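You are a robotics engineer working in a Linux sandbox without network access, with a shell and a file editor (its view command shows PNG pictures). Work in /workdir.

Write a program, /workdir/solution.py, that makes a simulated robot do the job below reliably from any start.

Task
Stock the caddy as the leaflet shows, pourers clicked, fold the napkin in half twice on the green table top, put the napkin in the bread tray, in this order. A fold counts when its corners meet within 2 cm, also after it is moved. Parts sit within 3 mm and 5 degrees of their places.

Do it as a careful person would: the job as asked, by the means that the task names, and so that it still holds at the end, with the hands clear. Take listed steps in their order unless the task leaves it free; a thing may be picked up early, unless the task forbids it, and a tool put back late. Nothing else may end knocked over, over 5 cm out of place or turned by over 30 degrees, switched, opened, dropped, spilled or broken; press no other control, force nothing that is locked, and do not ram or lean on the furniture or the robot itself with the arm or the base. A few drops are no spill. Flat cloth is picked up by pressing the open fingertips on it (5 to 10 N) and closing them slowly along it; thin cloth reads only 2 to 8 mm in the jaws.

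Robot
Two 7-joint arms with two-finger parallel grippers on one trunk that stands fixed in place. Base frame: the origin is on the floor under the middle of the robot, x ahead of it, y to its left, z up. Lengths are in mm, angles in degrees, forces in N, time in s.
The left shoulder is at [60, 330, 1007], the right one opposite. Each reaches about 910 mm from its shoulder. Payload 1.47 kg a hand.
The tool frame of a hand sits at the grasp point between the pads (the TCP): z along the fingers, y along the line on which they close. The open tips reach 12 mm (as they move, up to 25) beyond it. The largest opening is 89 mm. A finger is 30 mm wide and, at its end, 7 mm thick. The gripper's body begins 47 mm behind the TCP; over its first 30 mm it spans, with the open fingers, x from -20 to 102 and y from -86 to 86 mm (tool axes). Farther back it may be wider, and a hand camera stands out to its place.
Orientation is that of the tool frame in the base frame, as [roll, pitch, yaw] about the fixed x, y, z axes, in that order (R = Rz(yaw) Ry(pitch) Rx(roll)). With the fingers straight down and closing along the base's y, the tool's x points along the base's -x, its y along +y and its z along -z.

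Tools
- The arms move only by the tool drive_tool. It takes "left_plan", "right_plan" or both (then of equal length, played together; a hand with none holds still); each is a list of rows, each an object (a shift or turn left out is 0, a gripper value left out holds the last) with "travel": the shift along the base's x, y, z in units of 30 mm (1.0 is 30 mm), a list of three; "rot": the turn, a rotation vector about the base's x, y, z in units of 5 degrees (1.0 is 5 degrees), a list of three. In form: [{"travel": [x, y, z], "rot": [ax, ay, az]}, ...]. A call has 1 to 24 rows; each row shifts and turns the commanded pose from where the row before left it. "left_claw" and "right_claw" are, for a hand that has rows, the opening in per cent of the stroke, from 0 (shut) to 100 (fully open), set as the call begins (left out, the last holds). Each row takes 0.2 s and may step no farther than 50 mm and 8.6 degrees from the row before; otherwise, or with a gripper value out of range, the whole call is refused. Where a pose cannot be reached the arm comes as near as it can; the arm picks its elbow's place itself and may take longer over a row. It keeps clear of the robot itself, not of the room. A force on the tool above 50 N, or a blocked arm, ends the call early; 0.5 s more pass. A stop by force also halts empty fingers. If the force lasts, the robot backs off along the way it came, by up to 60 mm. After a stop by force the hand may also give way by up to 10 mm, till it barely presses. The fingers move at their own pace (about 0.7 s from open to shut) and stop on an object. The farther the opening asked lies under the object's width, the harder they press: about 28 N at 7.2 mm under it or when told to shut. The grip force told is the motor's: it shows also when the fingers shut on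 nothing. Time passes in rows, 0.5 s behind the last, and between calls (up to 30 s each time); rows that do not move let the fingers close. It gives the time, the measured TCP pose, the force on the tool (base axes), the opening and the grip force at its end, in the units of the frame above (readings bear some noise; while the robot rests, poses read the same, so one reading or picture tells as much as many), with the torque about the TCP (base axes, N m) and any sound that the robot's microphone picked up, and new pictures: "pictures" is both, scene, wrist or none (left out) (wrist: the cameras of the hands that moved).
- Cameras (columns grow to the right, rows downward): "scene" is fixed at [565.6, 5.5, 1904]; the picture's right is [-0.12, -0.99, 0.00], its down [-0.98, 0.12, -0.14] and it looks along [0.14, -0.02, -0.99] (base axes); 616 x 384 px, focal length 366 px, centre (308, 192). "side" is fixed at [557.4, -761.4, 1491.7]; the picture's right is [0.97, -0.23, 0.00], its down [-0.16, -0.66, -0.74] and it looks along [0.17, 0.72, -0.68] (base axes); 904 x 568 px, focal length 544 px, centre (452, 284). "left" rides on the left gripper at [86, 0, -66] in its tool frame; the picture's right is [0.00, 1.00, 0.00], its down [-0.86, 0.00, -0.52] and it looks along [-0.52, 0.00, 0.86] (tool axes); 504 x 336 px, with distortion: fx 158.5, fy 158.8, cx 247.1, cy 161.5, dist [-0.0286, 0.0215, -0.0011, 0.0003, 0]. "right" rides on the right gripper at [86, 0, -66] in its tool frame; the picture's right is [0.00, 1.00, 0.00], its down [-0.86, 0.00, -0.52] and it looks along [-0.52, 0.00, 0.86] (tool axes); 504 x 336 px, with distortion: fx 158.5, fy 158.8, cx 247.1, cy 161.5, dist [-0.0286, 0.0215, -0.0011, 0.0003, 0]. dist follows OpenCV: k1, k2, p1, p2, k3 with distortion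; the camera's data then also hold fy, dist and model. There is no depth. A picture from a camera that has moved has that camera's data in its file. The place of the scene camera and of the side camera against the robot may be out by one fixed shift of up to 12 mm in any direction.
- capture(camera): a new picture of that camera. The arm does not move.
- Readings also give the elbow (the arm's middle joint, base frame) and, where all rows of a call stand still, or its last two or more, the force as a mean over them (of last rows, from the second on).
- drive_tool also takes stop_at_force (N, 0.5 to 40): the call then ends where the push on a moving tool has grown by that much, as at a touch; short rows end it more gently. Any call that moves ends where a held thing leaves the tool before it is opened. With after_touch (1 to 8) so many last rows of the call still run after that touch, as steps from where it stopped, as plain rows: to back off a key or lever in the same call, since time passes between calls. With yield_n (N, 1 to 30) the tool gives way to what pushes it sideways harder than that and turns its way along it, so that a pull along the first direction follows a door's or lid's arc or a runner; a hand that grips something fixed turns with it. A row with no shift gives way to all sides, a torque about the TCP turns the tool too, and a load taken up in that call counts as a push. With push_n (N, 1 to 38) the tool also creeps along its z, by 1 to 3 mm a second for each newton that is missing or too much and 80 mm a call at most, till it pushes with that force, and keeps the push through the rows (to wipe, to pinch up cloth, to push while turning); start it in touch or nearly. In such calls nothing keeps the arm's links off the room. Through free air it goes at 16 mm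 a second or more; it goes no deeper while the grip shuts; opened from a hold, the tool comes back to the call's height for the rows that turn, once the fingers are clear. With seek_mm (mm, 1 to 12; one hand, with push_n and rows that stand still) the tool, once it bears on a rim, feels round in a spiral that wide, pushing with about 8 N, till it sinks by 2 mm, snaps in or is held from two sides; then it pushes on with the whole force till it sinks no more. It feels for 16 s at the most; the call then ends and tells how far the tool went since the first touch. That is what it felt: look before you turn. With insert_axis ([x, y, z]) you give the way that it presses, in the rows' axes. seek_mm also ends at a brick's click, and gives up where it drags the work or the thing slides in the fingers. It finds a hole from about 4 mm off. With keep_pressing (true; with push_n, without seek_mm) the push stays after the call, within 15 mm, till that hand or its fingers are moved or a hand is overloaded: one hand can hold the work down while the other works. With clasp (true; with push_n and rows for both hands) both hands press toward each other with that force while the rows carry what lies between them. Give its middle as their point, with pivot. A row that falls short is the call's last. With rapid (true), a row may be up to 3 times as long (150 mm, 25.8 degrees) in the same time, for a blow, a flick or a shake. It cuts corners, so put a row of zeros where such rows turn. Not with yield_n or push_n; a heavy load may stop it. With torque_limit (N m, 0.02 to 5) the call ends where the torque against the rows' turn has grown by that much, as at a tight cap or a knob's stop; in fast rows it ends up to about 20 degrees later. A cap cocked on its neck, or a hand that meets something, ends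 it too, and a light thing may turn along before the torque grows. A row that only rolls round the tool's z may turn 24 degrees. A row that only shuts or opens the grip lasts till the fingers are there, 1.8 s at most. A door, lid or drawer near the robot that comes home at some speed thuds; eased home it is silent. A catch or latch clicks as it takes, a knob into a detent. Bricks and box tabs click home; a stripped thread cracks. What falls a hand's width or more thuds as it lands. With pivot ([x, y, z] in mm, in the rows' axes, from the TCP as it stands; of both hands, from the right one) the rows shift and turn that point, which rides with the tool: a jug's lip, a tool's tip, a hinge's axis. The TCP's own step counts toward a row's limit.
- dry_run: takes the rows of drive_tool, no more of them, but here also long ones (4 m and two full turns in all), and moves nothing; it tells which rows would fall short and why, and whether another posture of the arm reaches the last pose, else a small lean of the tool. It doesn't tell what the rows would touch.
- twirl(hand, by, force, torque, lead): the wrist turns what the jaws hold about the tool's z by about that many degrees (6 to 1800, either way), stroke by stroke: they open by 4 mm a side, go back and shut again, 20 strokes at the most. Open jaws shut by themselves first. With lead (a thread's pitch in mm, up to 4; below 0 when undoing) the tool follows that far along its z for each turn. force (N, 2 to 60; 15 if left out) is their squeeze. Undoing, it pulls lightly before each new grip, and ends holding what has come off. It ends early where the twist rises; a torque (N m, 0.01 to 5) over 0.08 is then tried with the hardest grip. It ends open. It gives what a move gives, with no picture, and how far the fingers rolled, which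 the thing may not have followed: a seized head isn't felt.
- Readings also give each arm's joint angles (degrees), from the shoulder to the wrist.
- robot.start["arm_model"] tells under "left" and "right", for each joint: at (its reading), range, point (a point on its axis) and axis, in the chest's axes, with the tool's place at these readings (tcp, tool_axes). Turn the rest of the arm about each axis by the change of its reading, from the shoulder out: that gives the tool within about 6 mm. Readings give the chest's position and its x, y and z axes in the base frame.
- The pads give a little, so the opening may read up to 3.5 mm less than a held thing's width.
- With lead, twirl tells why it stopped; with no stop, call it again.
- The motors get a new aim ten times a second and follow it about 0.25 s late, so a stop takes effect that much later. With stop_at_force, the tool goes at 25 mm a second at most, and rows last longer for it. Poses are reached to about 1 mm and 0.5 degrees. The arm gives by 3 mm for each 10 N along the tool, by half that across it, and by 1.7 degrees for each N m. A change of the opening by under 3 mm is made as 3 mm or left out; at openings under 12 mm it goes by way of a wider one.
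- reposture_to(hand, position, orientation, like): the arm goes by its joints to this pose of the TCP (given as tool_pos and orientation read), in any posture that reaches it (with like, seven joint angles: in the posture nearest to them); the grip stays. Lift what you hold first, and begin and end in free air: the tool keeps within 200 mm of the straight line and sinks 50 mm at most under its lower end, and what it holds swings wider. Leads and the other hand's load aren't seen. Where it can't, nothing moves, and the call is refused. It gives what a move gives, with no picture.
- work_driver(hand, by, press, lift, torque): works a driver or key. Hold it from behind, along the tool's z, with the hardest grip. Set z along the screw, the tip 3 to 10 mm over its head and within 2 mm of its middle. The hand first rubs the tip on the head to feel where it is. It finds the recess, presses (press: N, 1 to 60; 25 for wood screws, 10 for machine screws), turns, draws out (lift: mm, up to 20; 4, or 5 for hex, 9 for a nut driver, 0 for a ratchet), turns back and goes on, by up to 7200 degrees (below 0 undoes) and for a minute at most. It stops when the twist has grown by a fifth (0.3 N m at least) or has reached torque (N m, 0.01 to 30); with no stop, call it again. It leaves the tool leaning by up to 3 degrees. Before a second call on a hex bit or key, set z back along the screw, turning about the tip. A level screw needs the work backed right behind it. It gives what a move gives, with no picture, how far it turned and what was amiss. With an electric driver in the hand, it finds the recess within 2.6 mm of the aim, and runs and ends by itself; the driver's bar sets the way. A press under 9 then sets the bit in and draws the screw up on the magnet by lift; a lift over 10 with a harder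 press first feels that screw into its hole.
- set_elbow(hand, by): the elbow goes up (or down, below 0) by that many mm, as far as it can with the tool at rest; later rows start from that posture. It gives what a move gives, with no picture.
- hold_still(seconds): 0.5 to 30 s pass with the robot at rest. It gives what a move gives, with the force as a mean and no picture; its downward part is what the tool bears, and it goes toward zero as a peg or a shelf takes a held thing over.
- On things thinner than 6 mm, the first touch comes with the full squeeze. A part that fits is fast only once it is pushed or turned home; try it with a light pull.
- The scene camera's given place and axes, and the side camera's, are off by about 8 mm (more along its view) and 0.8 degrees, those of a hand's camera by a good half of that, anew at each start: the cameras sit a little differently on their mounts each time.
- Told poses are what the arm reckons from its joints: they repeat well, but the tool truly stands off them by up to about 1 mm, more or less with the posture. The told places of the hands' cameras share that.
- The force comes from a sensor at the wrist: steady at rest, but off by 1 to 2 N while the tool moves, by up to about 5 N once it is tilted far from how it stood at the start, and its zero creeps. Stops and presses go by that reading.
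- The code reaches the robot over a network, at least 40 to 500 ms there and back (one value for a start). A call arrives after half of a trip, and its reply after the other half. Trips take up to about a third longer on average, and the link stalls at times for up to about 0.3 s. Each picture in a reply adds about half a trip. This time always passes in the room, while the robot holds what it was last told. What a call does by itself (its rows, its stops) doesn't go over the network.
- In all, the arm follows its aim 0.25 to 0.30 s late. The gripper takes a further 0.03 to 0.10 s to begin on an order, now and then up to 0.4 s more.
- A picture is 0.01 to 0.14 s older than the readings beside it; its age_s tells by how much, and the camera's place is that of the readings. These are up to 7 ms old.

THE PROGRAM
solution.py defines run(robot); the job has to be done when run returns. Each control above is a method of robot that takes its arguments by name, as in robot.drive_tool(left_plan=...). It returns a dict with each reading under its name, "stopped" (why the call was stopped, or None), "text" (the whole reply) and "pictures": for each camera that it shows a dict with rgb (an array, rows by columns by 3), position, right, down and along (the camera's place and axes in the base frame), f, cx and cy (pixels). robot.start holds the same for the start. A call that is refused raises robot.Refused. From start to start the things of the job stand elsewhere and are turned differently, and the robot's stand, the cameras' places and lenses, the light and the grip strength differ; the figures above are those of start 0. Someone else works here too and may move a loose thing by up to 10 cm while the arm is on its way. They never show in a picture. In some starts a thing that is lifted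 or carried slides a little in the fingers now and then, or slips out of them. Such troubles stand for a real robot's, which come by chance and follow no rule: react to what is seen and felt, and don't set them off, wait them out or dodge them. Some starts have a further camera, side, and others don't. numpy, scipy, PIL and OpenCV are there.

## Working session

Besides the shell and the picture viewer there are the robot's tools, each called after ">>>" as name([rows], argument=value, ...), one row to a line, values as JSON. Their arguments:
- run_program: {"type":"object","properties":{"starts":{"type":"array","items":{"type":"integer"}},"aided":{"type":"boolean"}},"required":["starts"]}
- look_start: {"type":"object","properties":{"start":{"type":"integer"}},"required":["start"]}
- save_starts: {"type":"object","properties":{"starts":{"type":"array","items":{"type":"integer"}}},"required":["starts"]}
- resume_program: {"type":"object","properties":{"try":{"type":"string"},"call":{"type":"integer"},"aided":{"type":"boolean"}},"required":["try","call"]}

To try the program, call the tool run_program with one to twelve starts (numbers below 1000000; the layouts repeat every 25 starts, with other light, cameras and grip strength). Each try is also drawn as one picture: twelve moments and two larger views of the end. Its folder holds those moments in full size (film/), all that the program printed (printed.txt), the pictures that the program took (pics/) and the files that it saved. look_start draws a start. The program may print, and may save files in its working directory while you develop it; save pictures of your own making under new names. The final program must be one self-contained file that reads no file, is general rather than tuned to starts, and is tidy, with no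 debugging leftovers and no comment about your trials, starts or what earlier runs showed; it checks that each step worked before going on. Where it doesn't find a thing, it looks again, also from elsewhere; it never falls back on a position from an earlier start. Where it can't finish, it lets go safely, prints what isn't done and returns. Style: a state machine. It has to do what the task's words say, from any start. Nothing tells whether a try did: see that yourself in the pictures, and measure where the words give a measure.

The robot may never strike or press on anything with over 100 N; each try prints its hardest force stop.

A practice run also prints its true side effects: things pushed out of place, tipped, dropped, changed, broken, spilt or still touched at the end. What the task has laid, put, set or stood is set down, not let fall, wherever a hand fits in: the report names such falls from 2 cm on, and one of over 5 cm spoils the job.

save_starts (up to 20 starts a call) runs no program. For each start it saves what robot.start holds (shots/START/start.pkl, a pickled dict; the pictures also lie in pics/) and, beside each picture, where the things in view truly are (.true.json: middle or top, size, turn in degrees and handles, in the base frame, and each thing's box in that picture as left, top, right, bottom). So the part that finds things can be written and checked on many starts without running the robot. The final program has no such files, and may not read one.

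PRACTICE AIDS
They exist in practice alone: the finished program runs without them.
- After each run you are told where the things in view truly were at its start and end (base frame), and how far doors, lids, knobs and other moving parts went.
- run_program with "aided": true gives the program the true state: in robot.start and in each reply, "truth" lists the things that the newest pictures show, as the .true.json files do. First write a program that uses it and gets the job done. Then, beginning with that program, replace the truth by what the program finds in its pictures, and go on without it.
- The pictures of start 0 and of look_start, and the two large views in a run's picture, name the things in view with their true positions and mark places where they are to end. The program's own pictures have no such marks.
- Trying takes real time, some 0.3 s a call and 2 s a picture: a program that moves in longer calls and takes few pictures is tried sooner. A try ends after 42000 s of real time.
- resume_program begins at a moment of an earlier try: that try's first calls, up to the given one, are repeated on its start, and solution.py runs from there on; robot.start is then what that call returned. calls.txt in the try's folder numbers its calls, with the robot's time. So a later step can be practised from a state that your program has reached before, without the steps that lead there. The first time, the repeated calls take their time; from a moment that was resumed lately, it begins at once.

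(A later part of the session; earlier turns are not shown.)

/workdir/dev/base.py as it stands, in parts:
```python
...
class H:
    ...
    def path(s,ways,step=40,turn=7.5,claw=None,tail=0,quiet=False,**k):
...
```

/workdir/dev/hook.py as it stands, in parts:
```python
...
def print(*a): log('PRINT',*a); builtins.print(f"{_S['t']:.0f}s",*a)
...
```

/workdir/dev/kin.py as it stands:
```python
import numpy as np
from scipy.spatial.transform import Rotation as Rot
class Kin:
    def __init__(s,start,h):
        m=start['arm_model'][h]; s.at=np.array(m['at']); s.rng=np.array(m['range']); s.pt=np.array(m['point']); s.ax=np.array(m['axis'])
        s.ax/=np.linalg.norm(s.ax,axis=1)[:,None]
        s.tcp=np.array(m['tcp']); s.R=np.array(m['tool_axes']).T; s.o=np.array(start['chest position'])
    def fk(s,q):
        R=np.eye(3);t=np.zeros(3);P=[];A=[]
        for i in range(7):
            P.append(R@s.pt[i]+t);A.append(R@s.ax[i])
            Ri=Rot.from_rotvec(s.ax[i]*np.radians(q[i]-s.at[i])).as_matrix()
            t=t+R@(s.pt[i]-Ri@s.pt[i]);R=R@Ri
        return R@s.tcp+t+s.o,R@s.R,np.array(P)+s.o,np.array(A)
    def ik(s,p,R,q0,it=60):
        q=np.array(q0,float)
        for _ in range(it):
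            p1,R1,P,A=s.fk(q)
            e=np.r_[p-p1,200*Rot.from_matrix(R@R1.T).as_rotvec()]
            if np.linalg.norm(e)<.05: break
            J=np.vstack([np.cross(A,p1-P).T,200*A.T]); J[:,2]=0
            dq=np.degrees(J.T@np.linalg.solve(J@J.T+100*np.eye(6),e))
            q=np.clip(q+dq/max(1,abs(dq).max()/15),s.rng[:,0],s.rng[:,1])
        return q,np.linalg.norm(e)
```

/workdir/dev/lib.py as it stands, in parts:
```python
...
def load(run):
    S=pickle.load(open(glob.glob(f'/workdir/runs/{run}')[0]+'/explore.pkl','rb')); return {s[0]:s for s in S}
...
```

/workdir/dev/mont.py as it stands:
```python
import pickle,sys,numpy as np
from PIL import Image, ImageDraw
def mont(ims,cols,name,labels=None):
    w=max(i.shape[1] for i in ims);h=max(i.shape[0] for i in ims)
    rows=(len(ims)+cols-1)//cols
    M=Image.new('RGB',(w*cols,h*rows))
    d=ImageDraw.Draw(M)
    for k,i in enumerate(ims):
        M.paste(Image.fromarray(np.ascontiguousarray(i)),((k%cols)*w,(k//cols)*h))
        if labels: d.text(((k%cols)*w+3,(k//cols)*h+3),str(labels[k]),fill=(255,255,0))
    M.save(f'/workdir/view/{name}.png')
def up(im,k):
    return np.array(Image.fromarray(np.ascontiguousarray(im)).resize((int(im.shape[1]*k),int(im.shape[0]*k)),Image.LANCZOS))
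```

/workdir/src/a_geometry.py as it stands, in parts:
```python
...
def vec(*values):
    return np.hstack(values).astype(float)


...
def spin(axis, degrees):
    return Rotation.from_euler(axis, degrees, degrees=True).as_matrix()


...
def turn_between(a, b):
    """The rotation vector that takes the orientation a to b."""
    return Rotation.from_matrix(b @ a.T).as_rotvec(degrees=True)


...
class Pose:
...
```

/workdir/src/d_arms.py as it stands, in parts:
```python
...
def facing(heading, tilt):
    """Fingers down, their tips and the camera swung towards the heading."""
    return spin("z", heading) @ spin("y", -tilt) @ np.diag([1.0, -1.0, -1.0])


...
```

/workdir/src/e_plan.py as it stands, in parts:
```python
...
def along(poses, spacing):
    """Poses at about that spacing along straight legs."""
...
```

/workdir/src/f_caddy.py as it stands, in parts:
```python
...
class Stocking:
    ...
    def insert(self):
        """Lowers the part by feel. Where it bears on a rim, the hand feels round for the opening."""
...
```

View /workdir/view/a.png

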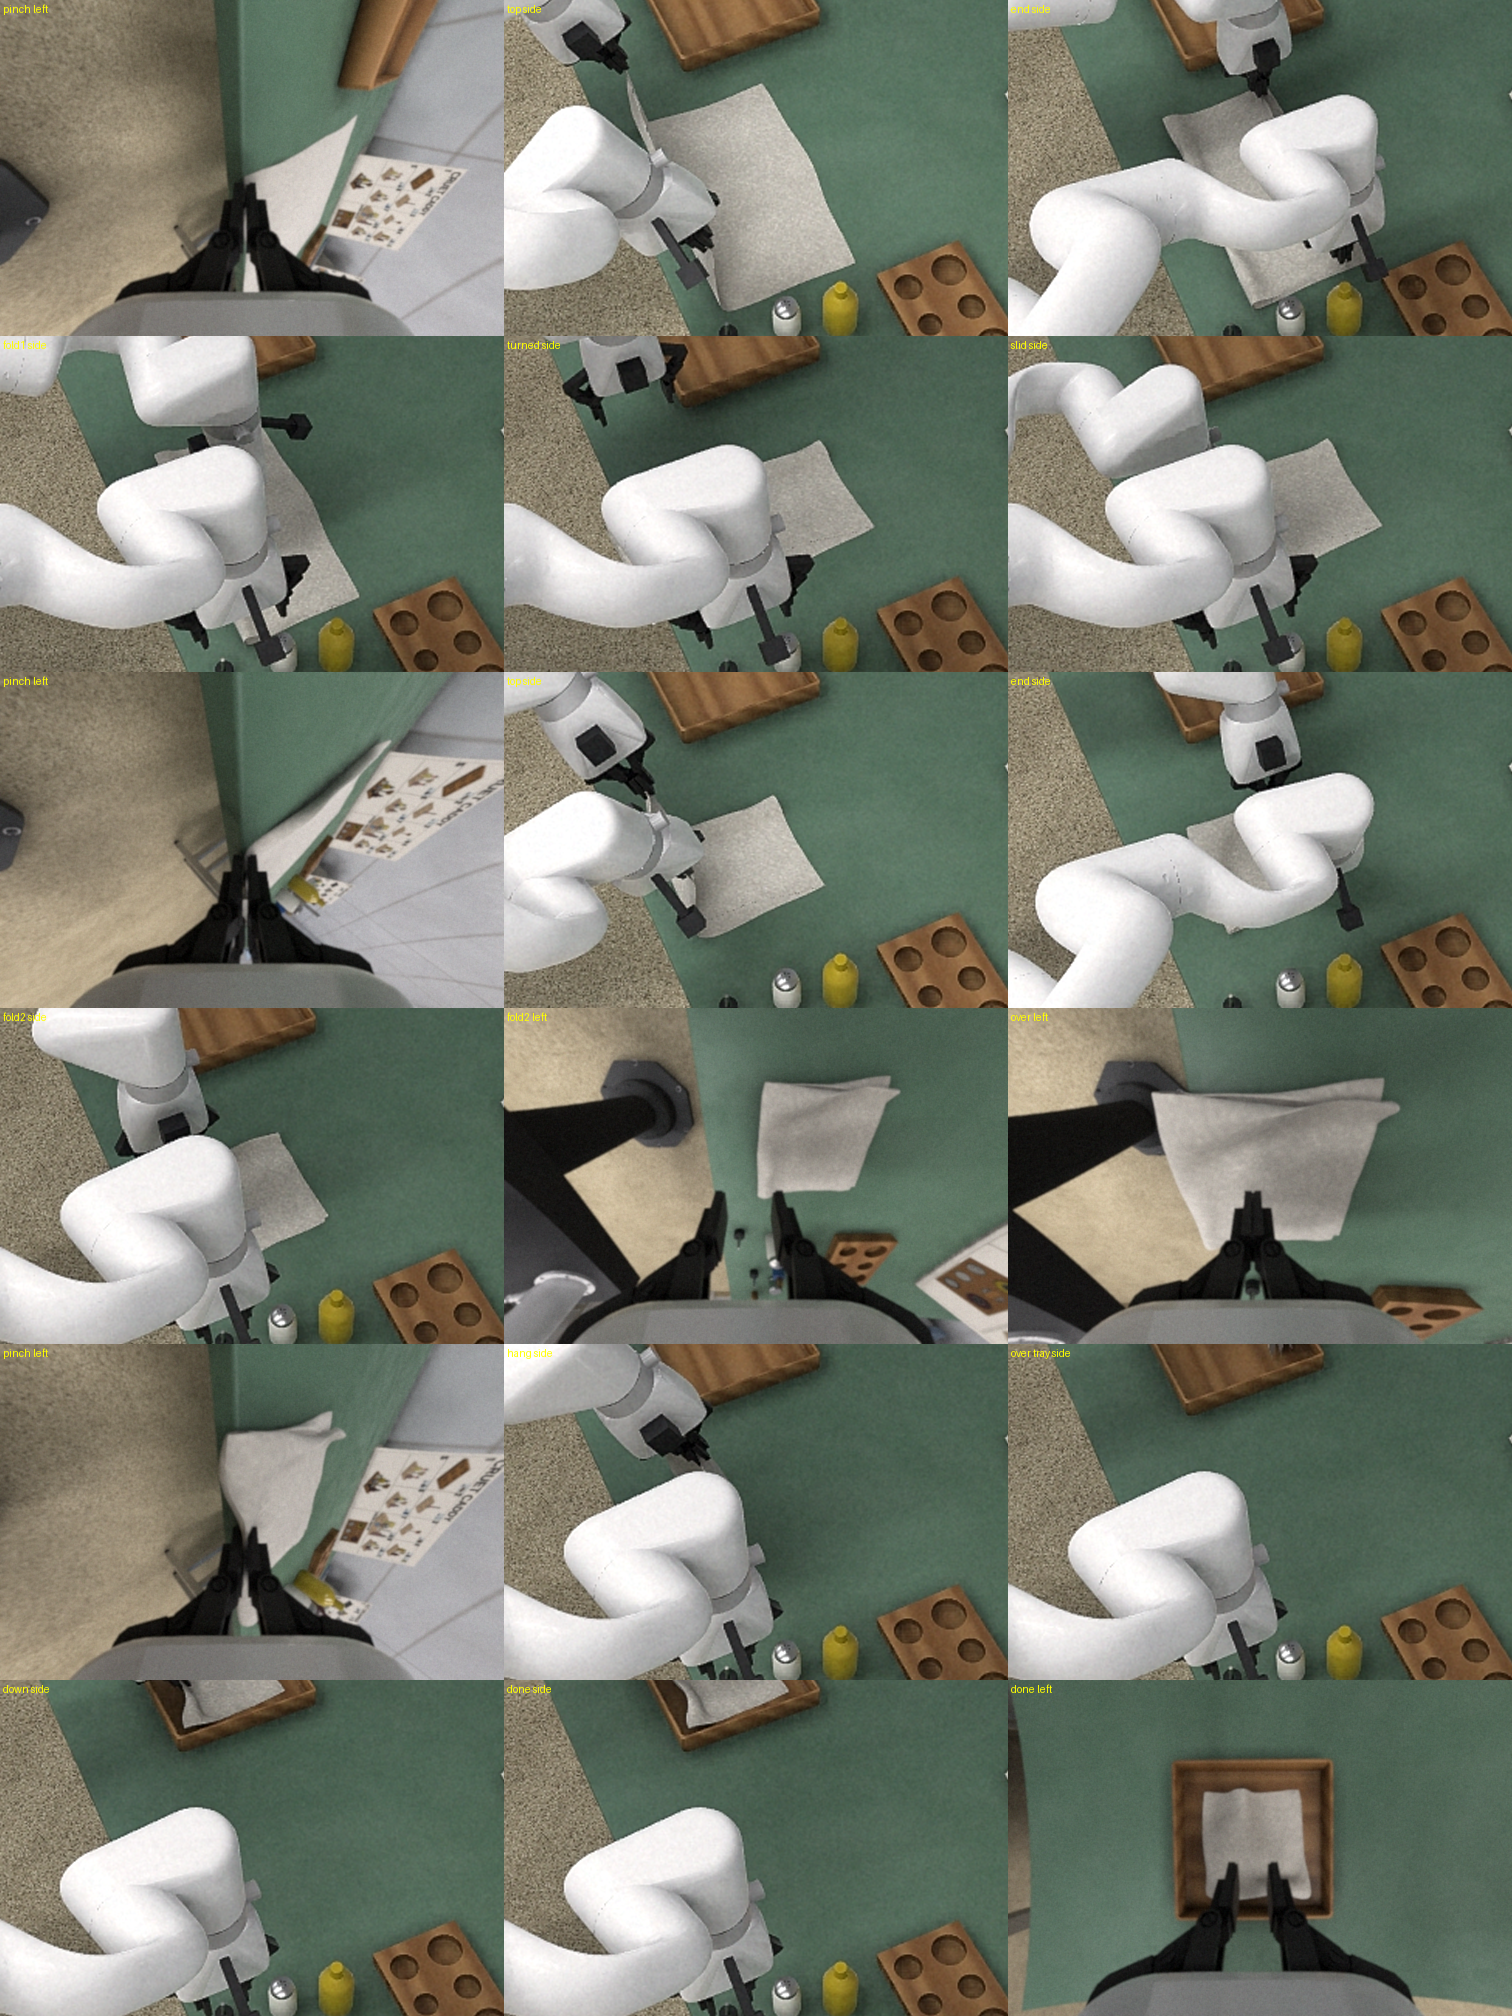

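```bash
cd /workdir && grep -n -A16 "nap turned" runs/008_start20/log.txt | cut -c1-200 | tail -14;  grep -A30 "nap turned" runs/008_start20/log.txt | cut -c1-200 | tail -12; grep -n -i -m5 "short\|clear\|near" runs/008_start20/calls.txt | cut -c1-400; sed -n 1,3p runs/008_start20/calls.txt | cut -c1-300; grep -h "nap \(pinch\|top\|end\|fold1\)" runs/008_start{15,20,24}/log.txt | cut -c1-140
```

```text
42-l t 49.0 p [550.2  55.6 766.1] err [-0.8  0.3 -0.3] 0.42 F [0.1, 0.1, 2.4] gap 0.0 23.0
43-l t 49.9 p [549.9  55.6 799.5] err [-0.3  0.  -1.6] 0.46 F [-0.4, 0.0, 0.2] gap 0.0 22.5
44-  nap slid [[818.0, 23.0, 741.0], [478.0, -16.0, 740.0], [484.0, -29.0, 739.0], [820.0, 24.0, 741.0]] 0.53 757.0
45-l t 53.2 p [477.6 127.6 757.7] err [ 0.4 -0.1 -0.1] 0.24 F [-0.3, -0.2, 0.0] gap 44.8 0.0
46-r t 53.2 p [477.5 -17.1 757.5] err [ 0.3 -0.4 -0.3] 0.45 F [-0.1, 0.1, 0.0] gap 44.1 0.0
47-l t 58.9 p [476.1 127.2 759.4] err [-1.1 -0.5  1.6] 0.17 F [-6.1, -0.8, 5.3] gap 6.6 12.7
48-r t 58.9 p [478.2 -16.2 761.8] err [1.  0.5 4. ] 0.24 F [-1.6, 0.0, 7.3] gap 2.1 27.5
49-  nap pinch [[811.0, 29.0, 741.0], [481.0, -9.0, 757.0], [488.0, -26.0, 749.0], [813.0, 31.0, 741.0]] 0.5 757.0
50-l t 62.4 p [537.3 128.1 906.9] err [ 1.4  0.4 -0.1] 0.23 F [-0.2, -0.9, 0.3] gap 3.5 3.1
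51-r t 62.4 p [535.9 -16.3 906.6] err [-0.   0.4 -0.4] 0.66 F [-0.4, 0.6, -0.5] gap 2.1 27.9
52-  nap top [[726.0, 21.0, 742.0], [538.0, -9.0, 900.0], [542.0, -26.0, 891.0], [729.0, 22.0, 741.0]] 0.29 900.0
53-l t 64.8 p [632.6 144.1 853. ] err [-76.4 -22.6  75.2] 3.46 F [-0.2, -0.3, 0.2] gap 3.5 2.9
54-r t 64.8 p [645.8   1.9 843.5] err [-60.2 -20.4  65.7] 0.45 F [-0.7, -0.3, -0.1] gap 2.1 27.8
55-  nap end [[726.0, 21.0, 742.0], [645.0, 10.0, 835.0], [645.0, -7.0, 826.0], [729.0, 22.0, 741.0]] 0.27 845.0
l t 67.4 p [631.4 144.2 866.6] err [ -1.2   0.1 -56.4] 3.62 F [0.0, -0.3, 0.5] gap 35.7 0.1
r t 67.4 p [645.3   1.9 866.7] err [ -0.5   0.  -46.8] 0.45 F [-0.6, 0.3, 0.0] gap 36.0 0.1
r t 69.7 p [ 520.5 -199.8  975.9] err [0.5 0.2 0.9] 0.33 F [-0.2, -0.2, 0.2] gap 36.0 0.1
l t 71.1 p [558.7  53.7 896. ] err [-1.3 -1.3  1. ] 3.76 F [0.0, -0.9, 0.4] gap 35.7 0.1
  nap fold2 [[726.0, 21.0, 742.0], [649.0, 28.0, 751.0], [650.0, 15.0, 747.0], [729.0, 22.0, 741.0]] 0.27 784.0
  nap fold2 [[726.0, 21.0, 742.0], [649.0, 28.0, 751.0], [650.0, 15.0, 747.0], [729.0, 22.0, 741.0]] 0.27 784.0
l t 72.7 p [569.4  56.  869.6] err [-19.1   1.   98.6] 3.61 F [0.0, -0.5, 0.3] gap 0.0 22.8
l t 73.8 p [569.5  56.3 865.5] err [ 0.1  0.3 -4.1] 3.59 F [-0.1, -0.3, 0.5] gap 0.0 22.9
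l t 75.3 p [523.2  55.5 857.4] err [-0.8 -0.8 -8.1] 3.71 F [-0.1, -0.5, 0.7] gap 0.0 22.8
l t 76.4 p [523.5  55.5 893.3] err [0.3 0.  0.9] 3.71 F [0.1, -0.4, 0.4] gap 0.0 22.5
  nap over [[726.0, 21.0, 742.0], [649.0, 28.0, 751.0], [650.0, 15.0, 747.0], [729.0, 22.0, 741.0]] 0.27 784.0
l t 79.4 p [477.1  55.1 758.3] err [ 0.8  0.1 -0.4] 0.14 F [-0.3, -0.5, 0.3] gap 58.1 0.1
1 3.6 s reposture_to
2 7.3 s reposture_to
3 10.5 s drive_tool
  nap pinch [[492.0, 269.0, 746.0], [492.0, -74.0, 743.0], [817.0, -83.0, 741.0], [825.0, 260.0, 741.0]] 1.0 746.0
  nap top [[543.0, 269.0, 889.0], [546.0, -73.0, 883.0], [746.0, -71.0, 741.0], [739.0, 271.0, 741.0]] 0.64 889.0
  nap end [[718.0, 271.0, 758.0], [726.0, -71.0, 755.0], [749.0, -72.0, 741.0], [738.0, 271.0, 741.0]] 0.54 758.0
  nap fold1 [[737.0, 269.0, 742.0], [739.0, -69.0, 742.0], [749.0, -72.0, 741.0], [738.0, 271.0, 741.0]] 0.54 758.0
  nap pinch [[807.0, 17.0, 742.0], [473.0, -13.0, 747.0], [474.0, -26.0, 741.0], [811.0, 16.0, 741.0]] 0.52 762.0
  nap top [[728.0, 5.0, 742.0], [498.0, 22.0, 871.0], [498.0, 46.0, 850.0], [732.0, 4.0, 741.0]] 0.34 910.0
  nap end [[730.0, 4.0, 743.0], [722.0, -43.0, 757.0], [711.0, -52.0, 757.0], [734.0, 4.0, 741.0]] 0.28 785.0
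  nap pinch [[639.0, 1.0, 742.0], [634.0, -49.0, 741.0], [621.0, -58.0, 741.0], [643.0, 1.0, 741.0]] 0.29 781.0
  nap pinch [[492.0, 269.0, 746.0], [488.0, -75.0, 750.0], [822.0, -85.0, 741.0], [822.0, 258.0, 741.0]] 1.0 750.0
  nap top [[543.0, 269.0, 888.0], [541.0, -73.0, 893.0], [735.0, -88.0, 741.0], [742.0, 256.0, 741.0]] 0.63 893.0
  nap end [[721.0, 255.0, 757.0], [714.0, -88.0, 762.0], [745.0, -89.0, 741.0], [739.0, 255.0, 741.0]] 0.52 762.0
  nap fold1 [[739.0, 252.0, 749.0], [730.0, -88.0, 742.0], [745.0, -89.0, 741.0], [739.0, 255.0, 741.0]] 0.52 758.0
  nap pinch [[811.0, 29.0, 741.0], [481.0, -9.0, 757.0], [488.0, -26.0, 749.0], [813.0, 31.0, 741.0]] 0.5 757.0
  nap top [[726.0, 21.0, 742.0], [538.0, -9.0, 900.0], [542.0, -26.0, 891.0], [729.0, 22.0, 741.0]] 0.29 900.0
  nap end [[726.0, 21.0, 742.0], [645.0, 10.0, 835.0], [645.0, -7.0, 826.0], [729.0, 22.0, 741.0]] 0.27 845.0
  nap pinch [[726.0, 21.0, 742.0], [649.0, 28.0, 751.0], [650.0, 15.0, 747.0], [729.0, 22.0, 741.0]] 0.27 784.0
  nap pinch [[493.0, 269.0, 745.0], [493.0, -73.0, 747.0], [823.0, -78.0, 741.0], [819.0, 264.0, 741.0]] 1.0 747.0
  nap top [[544.0, 270.0, 889.0], [544.0, -73.0, 888.0], [742.0, -80.0, 741.0], [741.0, 262.0, 741.0]] 0.64 889.0
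  nap end [[721.0, 262.0, 758.0], [723.0, -80.0, 759.0], [752.0, -82.0, 741.0], [740.0, 261.0, 741.0]] 0.55 759.0
  nap fold1 [[738.0, 261.0, 742.0], [739.0, -79.0, 743.0], [752.0, -82.0, 741.0], [739.0, 261.0, 741.0]] 0.55 758.0
  nap pinch [[822.0, 6.0, 742.0], [483.0, 0.0, 747.0], [480.0, -12.0, 743.0], [823.0, 5.0, 741.0]] 0.53 757.0
  nap top [[734.0, -5.0, 742.0], [496.0, 43.0, 873.0], [489.0, 65.0, 858.0], [735.0, -6.0, 741.0]] 0.35 898.0
  nap end [[735.0, -5.0, 742.0], [709.0, -59.0, 759.0], [700.0, -71.0, 764.0], [736.0, -6.0, 741.0]] 0.29 773.0
  nap pinch [[657.0, -4.0, 742.0], [627.0, -62.0, 741.0], [610.0, -76.0, 741.0], [657.0, -5.0, 741.0]] 0.31 777.0
```

```bash
cd /workdir && python3 - <<'E'
import pickle
for run in ('008_start9','008_start20'):
    S=pickle.load(open(f'/workdir/runs/{run}/explore.pkl','rb'))
    for t,c,r,l in S[:10]:
        print(t,*[(h[0],[round(x) for x in l[h+'_joint angles']],[round(x) for x in l[h+'_elbow']]) for h in('left','right')])
    if run[-2:]=='20':
        for i in (6,8): print(S[i][3]['text'][:700])
E
```

```text
pinch ('l', [58, 38, -40, 162, 0, -53, 124], [201, 166, 1212]) ('r', [104, 52, -60, 146, -5, -21, 162], [44, -80, 1168])
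top ('l', [-59, -13, 70, 141, 19, 23, 87], [76, 261, 1296]) ('r', [94, 16, -63, 125, 4, 28, 121], [99, -222, 1281])
end ('l', [-149, -60, 141, 67, 37, 65, 81], [313, 218, 1116]) ('r', [36, 66, -31, 52, 31, 69, 100], [308, -186, 1086])
fold1 ('l', [-136, -46, 150, 81, 24, 60, 8], [253, 183, 1179]) ('r', [61, 19, -46, 106, 16, 61, 99], [156, -234, 1272])
turned ('l', [-106, -37, 105, 114, 42, 61, 70], [160, 163, 1232]) ('r', [61, 19, -46, 106, 16, 61, 99], [157, -234, 1272])
slid ('l', [-105, -51, 119, 101, 51, 60, 85], [168, 108, 1173]) ('r', [61, 19, -46, 106, 16, 61, 99], [157, -234, 1272])
pinch ('l', [-79, -44, 114, 148, 157, 38, -13], [66, 106, 1202]) ('r', [72, 40, -25, 141, 14, -41, 128], [150, -121, 1199])
top ('l', [-38, -1, 58, 138, 36, 19, 75], [104, 308, 1301]) ('r', [72, 14, -36, 124, 30, 18, 99], [125, -231, 1280])
end ('l', [-10, 56, 32, 74, -10, 52, 104], [329, 351, 1133]) ('r', [33, 65, -22, 52, 42, 63, 95], [311, -190, 1085])
fold2 ('l', [-4, 24, 35, 102, -16, 58, 127], [222, 311, 1256]) ('r', [56, 2, -41, 114, 1, 64, 105], [115, -309, 1299])
pinch ('l', [58, 38, -39, 162, 0, -54, 124], [201, 167, 1212]) ('r', [104, 52, -60, 146, -7, -21, 163], [43, -79, 1167])
top ('l', [-64, -18, 75, 140, 30, 24, 79], [71, 239, 1290]) ('r', [94, 17, -63, 125, 5, 29, 120], [99, -218, 1280])
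end ('l', [-146, -60, 137, 69, 41, 65, 79], [308, 208, 1118]) ('r', [36, 66, -32, 51, 31, 70, 100], [308, -185, 1083])
fold1 ('l', [-132, -51, 136, 91, 41, 56, 81], [254, 168, 1164]) ('r', [49, 46, -24, 95, 48, 28, 82], [235, -160, 1178])
turned ('l', [-105, -40, 103, 114, 44, 64, 68], [160, 153, 1224]) ('r', [63, 30, -41, 100, 23, 58, 104], [172, -184, 1241])
slid ('l', [-100, -52, 117, 102, 53, 62, 87], [149, 97, 1170]) ('r', [63, 30, -41, 100, 23, 58, 104], [172, -184, 1241])
pinch ('l', [-73, -50, 114, 145, 156, 36, -4], [37, 87, 1177]) ('r', [54, 36, -9, 143, 18, -46, 114], [192, -159, 1212])
top ('l', [-38, 47, 86, 110, 115, -48, -21], [264, 420, 1204]) ('r', [88, 17, -55, 125, 44, 22, 86], [106, -218, 1279])
end ('l', [1, 80, 81, 26, 117, -84, -64], [349, 272, 1052]) ('r', [51, 49, -39, 77, 52, 64, 89], [243, -158, 1167])
fold2 ('l', [13, 73, 79, 39, 106, -94, -40], [324, 214, 1082]) ('r', [83, 4, -69, 113, 5, 65, 102], [113, -294, 1298])
t: 58.9
left_tool_pos: [476.1, 127.2, 759.4]
left_orientation: [133.7, 12.6, 77.2]
left_ft_force: [-6.1, -0.8, 5.3]
left_mean force: [-5.29, -0.82, 4.44]
left_moment: [0.07, 0.09, 0.03]
left_finger_gap: 6.6
left_finger_force: 12.7
left_joint angles: [-73.3, -50.4, 113.7, 145.3, 156.2, 36.5, -4.0]
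left_elbow: [36.9, 87.2, 1176.9]
right_tool_pos: [478.2, -16.2, 761.8]
right_orientation: [-133.4, 12.6, -77.2]
right_ft_force: [-1.6, 0.0, 7.3]
right_mean force: [-1.48, -0.06, 6.73]
right_moment: [-0.11, -0.13, -0.07]
right_finger_gap: 2.1
right_finger_force: 27.5
right_joint angles: [54.3, 36.5, -8.6, 143.4, 18.5, -45.6, 113.5]
right_elbow: [192.0, -158.9, 1211.9]
left joints allow a turn about t
t: 64.8
left_tool_pos: [632.6, 144.1, 853.0]
left_orientation: [176.4, 17.7, 89.3]
left_ft_force: [-0.2, -0.3, 0.2]
left_moment: [0.04, -0.03, 0.02]
left_finger_gap: 3.5
left_finger_force: 2.9
left_joint angles: [1.2, 79.5, 80.8, 25.7, 117.1, -84.4, -63.5]
left_elbow: [348.9, 271.9, 1052.0]
left hand out of reach, approached as far as the arm can: row 6 (row 6: the arm is stretched; short by 19.0 mm and 3.0 degrees)
right_tool_pos: [645.8, 1.9, 843.5]
right_orientation: [179.6, 17.9, -89.9]
right_ft_force: [-0.7, -0.3, -0.1]
right_moment: [0.07, -0.11, -0.02]
right_finger_gap: 2.1
right_finger_force: 27.8
right_joint angles: [50.8, 49.3, -39.3, 77.3, 52.0, 64.0, 88.7]
right_elbow: [243.0, -1
```

```bash
cd /workdir && cat > dev/ikm.py <<'E'
import sys; sys.path.insert(0,'/workdir/dev')
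from lib import *
from kin import Kin
st=pickle.load(open('/workdir/shots/9/start.pkl','rb'))
K={h:Kin(st,h) for h in('left','right')}
def track(h,q,poses,W=200,lam=5,home=None,gain=0,sp=12,wj=np.ones(7)):
    k=K[h]; q=np.array(q,float); p,R,_,_=k.fk(q); out=[]; cur=Pose(p,R)
    for to in poses:
        for P in along([cur,to],sp)[1:]:
            for it in range(8):
                p1,R1,Pt,A=k.fk(q)
                e=np.r_[P.p-p1,W*np.radians(turn_between(R1,P.R))]
                if np.linalg.norm(e)<.2 and it: break
                J=np.vstack([np.cross(A,p1-Pt).T,W*A.T])*wj
                Ji=J.T@np.linalg.inv(J@J.T+lam**2*np.eye(6))
                dq=np.degrees(Ji@e)*wj
                if gain and it==0: dq+=(np.eye(7)-Ji@J)@(gain*(np.array(home)-q))
                q=np.clip(q+dq/max(1,abs(dq).max()/15),k.rng[:,0],k.rng[:,1])
        cur=to; out.append((q.copy(),np.linalg.norm(e)))
    return out
RY=lambda a:spin('y',-a); RX=lambda a:spin('x',a)
def tip(p,R): return Pose(vec(p)-R[:,2]*25,R)
E
cat > /tmp/k1.py <<'E'
import sys; sys.path.insert(0,'/workdir/dev')
from ikm import *
np.set_printoptions(precision=0)
for h,q0,y0,y,R,obs in (('left',[3.6,-11.2,-3.2,110.3,-0.7,81,0.5],250,252,facing(90,0),[[58,38,-40,162,0,-53,124],[-59,-13,70,141,19,23,87],[-149,-60,141,67,37,65,81]]),('right',[1.5,-11.3,-1.3,110.5,-0.3,80.8,0.5],-40,-58,facing(-90,0),[[104,52,-60,146,-5,-21,162],[94,16,-63,125,4,28,121],[36,66,-31,52,31,69,100]])):
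    P=[tip([590,y0,900],R),tip([590,y0,741],R),tip([512,y0-10,741],R),tip([512,y0-10,775],R),tip([465,y,780],RY(45)@R),tip([465,y,735],RY(45)@R),tip([494,y,741],RY(45)@R),tip([490,y,770],RY(45)@R),tip([450,y,840],RY(45)@R),tip([545,y,885],RY(22)@R),tip([660,y-9,820],R),tip([720,y-18,754],R)]
    print(h,obs)
    for lam in (5,30):
      for gain in (0,0.02):
        o=track(h,q0,P,lam=lam,gain=gain,home=[0,0,0,105,0,75,0])
        print(lam,gain,*[o[i][0] for i in (6,9,11)])
E
python3 /tmp/k1.py
```

```text
left [[58, 38, -40, 162, 0, -53, 124], [-59, -13, 70, 141, 19, 23, 87], [-149, -60, 141, 67, 37, 65, 81]]
5 0 [ -88.   86.   71.  159. -152.   70.  174.] [-72.  84. 107. 134. -93.  88. 153.] [-29.  88.  91.  67. -89.  91. 128.]
5 0.02 [ -88.   86.   71.  159. -152.   70.  174.] [-74.  77. 105. 134. -89.  81. 153.] [-24.  68.  59.  68. -57.  72. 123.]
30 0 [ -65.   34.   68.  151. -144.   39.  175.] [-73.  81. 107. 134. -91.  85. 153.] [-29.  86.  88.  67. -86.  89. 127.]
30 0.02 [ 72.  49. -55. 161. -13. -55. 143.] [ 136.    8. -125.  141.    7.   22.   96.] [ 159.  -64. -130.   69.  -48.   68.  120.]
right [[104, 52, -60, 146, -5, -21, 162], [94, 16, -63, 125, 4, 28, 121], [36, 66, -31, 52, 31, 69, 100]]
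5 0 [   2.   27.   38.  136. -117.   43.  175.] [ -22.  114.  124.  120. -125.  126.  161.] [   1.  102.  127.   46. -126.  106.  128.]
5 0.02 [104.  52. -60. 146.  -7. -21. 163.] [ 99.  21. -69. 124.  14.  30. 114.] [ 33.  67. -28.  48.  28.  70. 101.]
30 0 [105.  54. -63. 145. -17. -21. 173.] [ 87.  14. -56. 125.  -1.  29. 125.] [ 34.  67. -29.  49.  29.  70. 101.]
30 0.02 [104.  52. -60. 146.  -7. -21. 163.] [ 99.  21. -69. 124.  14.  30. 114.] [ 33.  67. -28.  49.  28.  70. 101.]
```

```bash
cd /workdir && cat > /tmp/k2.py <<'E'
import sys; sys.path.insert(0,'/workdir/dev')
from ikm import *
np.set_printoptions(precision=0)
def path(y,R):
    return [tip([465,y,790],RY(45)@R),tip([465,y,735],RY(45)@R),tip([494,y,738],RY(45)@R),tip([490,y,770],RY(45)@R),tip([450,y,840],RY(35)@R),tip([520,y,885],RY(22)@R),tip([588,y,888],RY(10)@R),tip([638,y,870],R),tip([678,y,828],R),tip([708,y,785],R),tip([722,y,753],R),tip([722,y,830],R)]
def postures(h,P):
    rng=np.random.default_rng(0); found=[]
    for j3 in range(-120,121,30):
        for _ in range(25):
            q0=[rng.uniform(-120,120),rng.uniform(0,90),j3,140,rng.uniform(-170,170),rng.uniform(-90,90),rng.uniform(-170,170)]
            q,e=K[h].ik(P.p,P.R,q0)
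            if e<.1 and q[1]>0 and all(abs(q-f).max()>5 for f in found): found.append(q)
    return found
def sv(h,q):
    p1,R1,Pt,A=K[h].fk(q); return np.linalg.svd(np.vstack([np.cross(A,p1-Pt).T,200*A.T]))[1][-1]
for name,h,y,R in (('L1','left',245,facing(90,0)),('R1','right',-65,facing(-90,0)),('L2','left',145,RX(-18)@facing(90,0)),('R2','right',16,RX(18)@facing(-90,0))):
    P=path(y,R); print(name)
    for q0 in postures(h,P[0]):
        res=[track(h,q0,along(P,30),lam=l,gain=g,home=[0,0,0,105,0,75,0],sp=16) for l,g in ((5,0),(30,0.0),(15,0.02))]
        s=min(sv(h,q) for o in res for q,_ in o); e=max(e for o in res for _,e in o); m=min(np.minimum(q-K[h].rng[:,0],K[h].rng[:,1]-q).min() for o in res for q,_ in o)
        if e<3 and m>2: print('  ',q0,'elbow',K[h].fk(q0)[2][3],'sv',round(s),'margin',round(m),'end',res[0][-1][0],res[2][-1][0])
E
time python3 /tmp/k2.py
```

```text
L1
   [ -2.  18.  30. 168.  33. -53.  82.] elbow [ 194.  308. 1271.] sv 9 margin 13 end [-145.  -57.  131.   66.   41.   74.   79.] [-140.  -65.  114.   65.   57.   81.   74.]
R1
   [115.  39. -60. 152.  29. -16. 128.] elbow [  16. -124. 1218.] sv 18 margin 29 end [ 34.  69. -41.  35.  38.  84. 102.] [ 32.  67. -32.  36.  29.  82. 104.]
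L2
   [ 52.  23. -30. 165. -10. -54. 121.] elbow [ 175.  224. 1260.] sv 19 margin 9 end [ 165.  -55. -138.   68.  -18.   62.  109.] [ 159.  -62. -124.   67.  -33.   66.  116.]
   [-30.  37.  60. 164.  24. -59.  69.] elbow [ 254.  390. 1224.] sv 11 margin 11 end [-160.  -49.  162.   67.   34.   67.   85.] [-140.  -63.  119.   64.   70.   83.   74.]
R2
   [103.  42. -60. 148. -12. -35. 160.] elbow [  55. -110. 1207.] sv 16 margin 11 end [ 23.  64.  -3.  40.  21.  70. 106.] [ 27.  64. -14.  40.  31.  72. 103.]
   [ 81.  29. -30. 148.  19. -36. 122.] elbow [ 113. -153. 1240.] sv 14 margin 33 end [ 32.  67. -29.  39.  45.  75. 100.] [ 30.  65. -22.  39.  38.  73. 101.]
real	0m21.014s
user	0m20.813s
sys	0m0.041s
```

```bash
cd /workdir && cat > /tmp/k3.py <<'E'
import sys; sys.path.insert(0,'/workdir/dev')
from ikm import *
np.set_printoptions(precision=0)
exec(open('/tmp/k2.py').read().split('def postures')[1].split('for name')[0].join(['def postures','']).replace('range(-120,121,30)','range(-105,106,15)').replace('range(25)','range(12)'))
def path(y,R,T,t1,t2):
    return [tip([468,y,770],RY(T)@R),tip([465,y,735],RY(T)@R),tip([494,y,738],RY(T)@R),tip([490,y,770],RY(T)@R),tip([445,y,830],RY(t1)@R),tip([520,y,880],RY(t2)@R),tip([588,y,888],R),tip([638,y,870],R),tip([678,y,828],R),tip([708,y,785],R),tip([722,y,753],R),tip([722,y,830],R)]
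for T,t1,t2 in ((42,15,0),(42,42,30)):
  print('====',T,t1,t2)
  for name,h,y,R in (('L1','left',240,facing(90,0)),('R1','right',-70,facing(-90,0)),('L2','left',145,RX(-18)@facing(90,0)),('R2','right',16,RX(18)@facing(-90,0))):
    P=path(y,R,T,t1,t2); print(name)
    for q0 in postures(h,P[0]):
        res=[track(h,q0,along(P,30),lam=l,gain=g,home=[0,0,0,105,0,75,0],sp=16) for l,g in ((5,0),(30,0.0),(15,0.02))]
        s=min(sv(h,q) for o in res for q,_ in o); e=max(e for o in res for _,e in o); m=min(np.minimum(q-K[h].rng[:,0],K[h].rng[:,1]-q).min() for o in res for q,_ in o)
        if e<3 and m>2: print('  ',q0,'elbow',K[h].fk(q0)[2][3],'sv',round(s),'margin',round(m),'end',res[0][-1][0],res[2][-1][0])
E
time python3 /tmp/k3.py
```

```text
==== 42 15 0
L1
R1
   [135.  90. -75. 141. 110.  39.  79.] elbow [-112.  -87.  992.] sv 20 margin 24 end [ 39.  77. -75.  35.  70.  92.  96.] [ 33.  66. -36.  38.  33.  82. 102.]
   [109.  39. -60. 152.  12. -16. 140.] elbow [  36. -121. 1218.] sv 21 margin 29 end [ 34.  67. -40.  37.  37.  83. 101.] [ 31.  65. -28.  39.  25.  80. 104.]
   [101.  35. -45. 147.  48. -19. 107.] elbow [  59. -129. 1227.] sv 21 margin 34 end [ 36.  69. -48.  37.  44.  85. 100.] [ 32.  65. -31.  38.  29.  81. 103.]
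L2
   [111.  36. -75. 151. 149.  31. -10.] elbow [  41.  141. 1236.] sv 12 margin 19 end [ 29.  53. -34.  66.  47.  71.  80.] [ 20.  49. -16.  67.  33.  66.  85.]
   [ 90.  16. -60. 148. 163.  22. -42.] elbow [ 106.  226. 1282.] sv 17 margin 11 end [ 26.  51. -28.  66.  43.  70.  81.] [ 17.  48. -13.  67.  30.  65.  86.]
   [ 72.  11. -45. 147. 168.  20. -53.] elbow [ 123.  254. 1288.] sv 17 margin 6 end [ 22.  50. -20.  67.  36.  67.  84.] [15. 48. -9. 67. 27. 64. 88.]
   [ 56.   9. -30. 147. 172.  20. -60.] elbow [ 132.  270. 1290.] sv 18 margin 3 end [15. 48. -9. 67. 28. 65. 87.] [12. 48. -4. 68. 24. 64. 89.]
   [-18.  31.  45. 163.  16. -53.  82.] elbow [ 245.  352. 1239.] sv 25 margin 18 end [-17.  57.  46.  68. -22.  63. 111.] [ -5.  50.  24.  68.  -0.  61. 100.]
   [-31.  42.  60. 161.  25. -57.  65.] elbow [ 268.  403. 1207.] sv 21 margin 20 end [-150.  -53.  145.   66.   48.   72.   79.] [-139.  -65.  115.   64.   74.   86.   73.]
R2
   [131.  84. -75. 136. 131.  40.  58.] elbow [ -96.  -77. 1023.] sv 24 margin 29 end [ 40.  77. -71.  36.  85.  88.  96.] [ 32.  66. -28.  39.  44.  75. 100.]
   [112.  47. -60. 128. 149.  13.  11.] elbow [  15.  -99. 1189.] sv 20 margin 21 end [ 34.  68. -38.  38.  53.  78.  99.] [ 29.  65. -18.  40.  35.  73. 102.]
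   [ 90.  36. -45. 147.  -2. -34. 145.] elbow [  97. -127. 1221.] sv 18 margin 26 end [ 13.  65.  24.  41.  -6.  69. 114.] [ 22.  63.   0.  41.  17.  70. 107.]
   [ 79.  31. -30. 146.  12. -35. 128.] elbow [ 124. -147. 1233.] sv 19 margin 35 end [ 18.  64.  12.  41.   6.  69. 111.] [ 24.  64.  -5.  41.  22.  70. 106.]
   [ 66.  29. -15. 145.  23. -36. 115.] elbow [ 148. -164. 1238.] sv 18 margin 36 end [ 24.  64.  -6.  40.  23.  71. 105.] [ 26.  64.  -9.  40.  26.  71. 104.]
   [ 53.  29.   0. 144.  31. -39. 104.] elbow [ 172. -181. 1239.] sv 17 margin 37 end [ 30.  66. -23.  39.  39.  74. 101.] [ 27.  64. -12.  40.  29.  71. 104.]
   [ 40.  30.  15. 143.  38. -42.  93.] elbow [ 197. -198. 1235.] sv 16 margin 38 end [ 33.  67. -32.  38.  48.  76.  99.] [ 27.  64. -14.  40.  31.  72. 103.]
==== 42 42 30
L1
   [-16.  27.  45. 164.  39. -55.  71.] elbow [ 228.  340. 1252.] sv 16 margin 8 end [-19.  56.  47.  66. -39.  73. 116.] [-139.  -65.  114.   65.   57.   81.   74.]
R1
   [135.  90. -75. 141. 110.  39.  79.] elbow [-112.  -87.  992.] sv 20 margin 24 end [ 39.  77. -75.  35.  70.  92.  96.] [ 34.  67. -37.  38.  34.  82. 102.]
   [109.  39. -60. 152.  12. -16. 140.] elbow [  36. -121. 1218.] sv 21 margin 25 end [ 34.  67. -38.  37.  34.  82. 102.] [ 32.  65. -31.  38.  28.  81. 103.]
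   [101.  35. -45. 147.  48. -19. 107.] elbow [  59. -129. 1227.] sv 15 margin 30 end [ 36.  69. -49.  37.  45.  85.  99.] [ 33.  66. -34.  38.  31.  82. 102.]
L2
   [111.  36. -75. 151. 149.  31. -10.] elbow [  41.  141. 1236.] sv 20 margin 8 end [ 166.  -54. -141.   68.  -15.   62.  108.] [ 27.  51. -29.  66.  43.  70.  81.]
   [ 64.  31. -45. 162. -21. -55. 135.] elbow [ 174.  181. 1238.] sv 14 margin 10 end [ 35.  57. -48.  65.  59.  77.  76.] [ 158.  -62. -122.   67.  -34.   66.  116.]
   [-31.  42.  60. 161.  25. -57.  65.] elbow [ 268.  403. 1207.] sv 10 margin 11 end [-156.  -50.  155.   66.   40.   69.   82.] [-140.  -64.  118.   64.   71.   84.   74.]
R2
   [131.  84. -75. 136. 131.  40.  58.] elbow [ -96.  -77. 1023.] sv 24 margin 29 end [ 40.  77. -71.  36.  85.  88.  96.] [ 32.  66. -29.  39.  45.  75. 100.]
   [100.  45. -60. 146. -21. -36. 169.] elbow [  66.  -99. 1194.] sv 15 margin 4 end [ 20.  63.   6.  41.  12.  69. 109.] [ 27.  64. -12.  40.  29.  71. 104.]
   [ 90.  36. -45. 147.  -2. -34. 145.] elbow [  97. -127. 1221.] sv 18 margin 26 end [ 24.  64.  -5.  40.  23.  70. 106.] [ 29.  65. -18.  40.  35.  73. 102.]
   [ 79.  31. -30. 146.  12. -35. 128.] elbow [ 124. -147. 1233.] sv 12 margin 30 end [ 30.  65. -21.  39.  38.  73. 102.] [ 30.  65. -21.  39.  38.  73. 102.]
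   [ 66.  29. -15. 145.  23. -36. 115.] elbow [ 148. -164. 1238.] sv 8 margin 32 end [ 34.  68. -36.  38.  52.  77.  99.] [ 30.  65. -23.  39.  39.  74. 101.]
   [ 53.  29.   0. 144.  31. -39. 104.] elbow [ 172. -181. 1239.] sv 7 margin 33 end [ 36.  69. -43.  38.  58.  79.  98.] [ 30.  65. -22.  39.  39.  74. 101.]
real	0m55.215s
user	0m54.766s
sys	0m0.105s
```

```bash
cd /workdir && python3 - <<'E'
s=open('/tmp/k3.py').read()
a=s.index("for T,t1,t2 in"); b=s.index("    P=path(")
s=s[:a]+"""for T,t1,t2 in ((42,20,5),(42,42,25)):
  print('====',T,t1,t2)
  for name,h,y,R in (('L1 +12','left',240,RX(12)@facing(90,0)),('L1 +22','left',240,RX(22)@facing(90,0)),('L2 75 -15','left',75,RX(-15)@facing(90,0)),('R2 -55','right',-55,RX(18)@facing(-90,0))):
"""+s[b:]
s=s.replace("if e<3 and m>2","if e<3 and m>8 and s>14")
open('/tmp/k3.py','w').write(s)
E
time python3 /tmp/k3.py
```

```text
==== 42 20 5
L1 +12
   [ 98.  35. -60. 164.  22. -25. 122.] elbow [  77.  135. 1231.] sv 41 margin 17 end [ 37.  58. -47.  62.  28.  74.  88.] [ 35.  56. -42.  63.  23.  72.  90.]
L1 +22
   [113.  49. -75. 160. -10.  -7. 158.] elbow [  18.   98. 1189.] sv 29 margin 13 end [ 37.  61. -44.  58.  16.  76.  96.] [ 35.  59. -39.  58.  12.  75.  98.]
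L2 75 -15
   [130.  78. -75. 147. 136.  42.  45.] elbow [ -88.   76. 1054.] sv 47 margin 31 end [ 44.  71. -69.  55.  77.  87.  83.] [ 33.  57. -33.  57.  44.  72.  90.]
R2 -55
   [130.  77. -75. 146. 138.  43.  43.] elbow [ -86.  -75. 1057.] sv 46 margin 29 end [ 44.  71. -69.  54.  80.  87.  84.] [ 32.  58. -31.  56.  46.  72.  90.]
==== 42 42 25
L1 +12
   [ 98.  35. -60. 164.  22. -25. 122.] elbow [  77.  135. 1231.] sv 26 margin 12 end [ 37.  58. -48.  62.  28.  74.  88.] [ 36.  57. -44.  62.  25.  73.  89.]
L1 +22
   [113.  49. -75. 160. -10.  -7. 158.] elbow [  18.   98. 1189.] sv 44 margin 13 end [ 37.  60. -42.  58.  15.  75.  96.] [ 36.  60. -41.  58.  13.  75.  97.]
L2 75 -15
   [130.  78. -75. 147. 136.  42.  45.] elbow [ -88.   76. 1054.] sv 47 margin 28 end [ 44.  71. -69.  55.  77.  87.  83.] [ 33.  57. -34.  57.  45.  73.  89.]
R2 -55
   [130.  77. -75. 146. 138.  43.  43.] elbow [ -86.  -75. 1057.] sv 46 margin 29 end [ 44.  71. -69.  54.  80.  87.  84.] [ 33.  58. -32.  56.  47.  72.  89.]
real	0m53.194s
user	0m53.024s
sys	0m0.059s
```

```bash
cd /workdir && cat > /tmp/k4.py <<'E'
import sys; sys.path.insert(0,'/workdir/dev')
from ikm import *
np.set_printoptions(precision=0)
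def postures(h,P):
    rng=np.random.default_rng(0); found=[]; k=K[h]
    for _ in range(150):
        q=np.array([rng.uniform(-120,140),rng.uniform(0,90),rng.uniform(-90,90),140,rng.uniform(-170,170),rng.uniform(-90,90),rng.uniform(-170,170)])
        for it in range(40):
            p1,R1,Pt,A=k.fk(q); e=np.r_[P.p-p1,200*np.radians(turn_between(R1,P.R))]
            if np.linalg.norm(e)<.1: break
            J=np.vstack([np.cross(A,p1-Pt).T,200*A.T]); dq=np.degrees(J.T@np.linalg.solve(J@J.T+100*np.eye(6),e))
            q=np.clip(q+dq/max(1,abs(dq).max()/20),k.rng[:,0],k.rng[:,1])
        if np.linalg.norm(e)<.1 and q[1]>0 and Pt[3][2]>1120 and all(abs(q-f).max()>14 for f in found): found.append(q)
    return sorted(found,key=lambda q:q[2])
def sv(h,q):
    p1,R1,Pt,A=K[h].fk(q); return np.linalg.svd(np.vstack([np.cross(A,p1-Pt).T,200*A.T]))[1][-1]
def path(y,R,T=42,t1=28,t2=12):
    return [tip([468,y,770],RY(T)@R),tip([465,y,735],RY(T)@R),tip([494,y,738],RY(T)@R),tip([490,y,770],RY(T)@R),tip([445,y,830],RY(t1)@R),tip([520,y,880],RY(t2)@R),tip([588,y,888],R),tip([638,y,870],R),tip([678,y,828],R),tip([708,y,785],R),tip([722,y,753],R),tip([722,y,830],R)]
def scan(name,h,y,R):
    P=path(y,R); print(name,y)
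    for q0 in postures(h,P[0]):
        res=[track(h,q0,along(P,30),lam=l,gain=g,home=[0,0,0,105,0,75,0],sp=16) for l,g in ((5,0),(15,0.02))]
        s=min(sv(h,q) for o in res for q,_ in o); e=max(e for o in res for _,e in o); m=min(np.minimum(q-K[h].rng[:,0],K[h].rng[:,1]-q).min() for o in res for q,_ in o)
        ey=min(abs(K[h].fk(q)[2][3][1]) for o in res for q,_ in o)
        if e<3 and m>8 and s>12: print('  ',q0,'elbow y',round(ey),'sv',round(s),'margin',round(m),'end',res[1][-1][0])
if __name__=='__main__':
    if sys.argv[1]=='a':
        for y,s in ((145,-18),(145,-5),(115,-18),(115,-5),(240,10)): scan(f'L {s}','left',y,RX(s)@facing(90,0))
    else:
        for y,s in ((16,18),(16,27),(-15,18),(-15,27),(-70,0)): scan(f'R {s}','right',y,RX(s)@facing(-90,0))
E
python3 /tmp/k4.py a > /tmp/a.txt & python3 /tmp/k4.py b > /tmp/b.txt; wait; cat /tmp/a.txt /tmp/b.txt
```

```text
L -18 145
   [118.  54. -77. 154. 144.  41.  10.] elbow y 67 sv 40 margin 23 end [ 28.  52. -32.  66.  45.  71.  80.]
   [-24.  34.  51. 162.  19. -54.  76.] elbow y 207 sv 18 margin 16 end [ -4.  50.  22.  68.   1.  61. 100.]
L -5 145
L -18 115
   [124.  65. -76. 152. 143.  43.  24.] elbow y 55 sv 48 margin 24 end [ 30.  54. -32.  63.  46.  71.  83.]
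L -5 115
L 10 240
   [ 99.  37. -65. 166.   7. -28. 132.] elbow y 105 sv 30 margin 8 end [ 34.  55. -40.  64.  23.  72.  89.]
R 18 16
   [116.  52. -63. 130. 143.  16.  21.] elbow y 67 sv 15 margin 26 end [ 30.  65. -22.  39.  38.  73. 101.]
   [ 89.  35. -43. 147.  -0. -34. 143.] elbow y 104 sv 16 margin 29 end [ 27.  64. -13.  40.  30.  72. 104.]
   [ 73.  30. -23. 146.  17. -35. 122.] elbow y 131 sv 14 margin 35 end [ 28.  65. -17.  40.  34.  72. 102.]
   [ 56.  29.  -3. 144.  29. -38. 106.] elbow y 157 sv 13 margin 37 end [ 29.  65. -20.  40.  36.  73. 102.]
R 27 16
   [113.  46. -64. 135. 152.  28.   5.] elbow y 79 sv 26 margin 17 end [ 28.  60. -18.  51.  45.  67.  93.]
   [ 46.  30.  -3. 148.   4. -47. 119.] elbow y 172 sv 17 margin 14 end [  8.  60.  25.  54.   5.  59. 107.]
   [ 16.  35.  31. 147.  20. -50.  94.] elbow y 237 sv 26 margin 31 end [ 12.  59.  16.  53.  13.  60. 104.]
   [ -5.  49.  56. 144.  31. -57.  68.] elbow y 248 sv 14 margin 33 end [ 15.  58.  10.  53.  19.  61. 101.]
R 18 -15
R 27 -15
   [112.  42. -65. 139. 152.  31.  -1.] elbow y 88 sv 26 margin 17 end [ 27.  56. -19.  57.  46.  67.  89.]
   [ 10.  34.  32. 151.  14. -51.  95.] elbow y 259 sv 24 margin 27 end [  6.  57.  23.  59.   8.  58. 103.]
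   [-11.  48.  56. 149.  26. -57.  70.] elbow y 274 sv 27 margin 29 end [  9.  56.  16.  59.  14.  59. 101.]
R 0 -70
   [119.  54. -61. 136. 111.   5.  56.] elbow y 60 sv 18 margin 37 end [ 33.  66. -33.  38.  30.  81. 103.]
   [109.  39. -60. 152.  13. -16. 140.] elbow y 99 sv 21 margin 29 end [ 31.  65. -29.  38.  27.  81. 103.]
   [107.  37. -54. 150.  27. -17. 126.] elbow y 104 sv 21 margin 31 end [ 32.  65. -31.  38.  28.  81. 103.]
```

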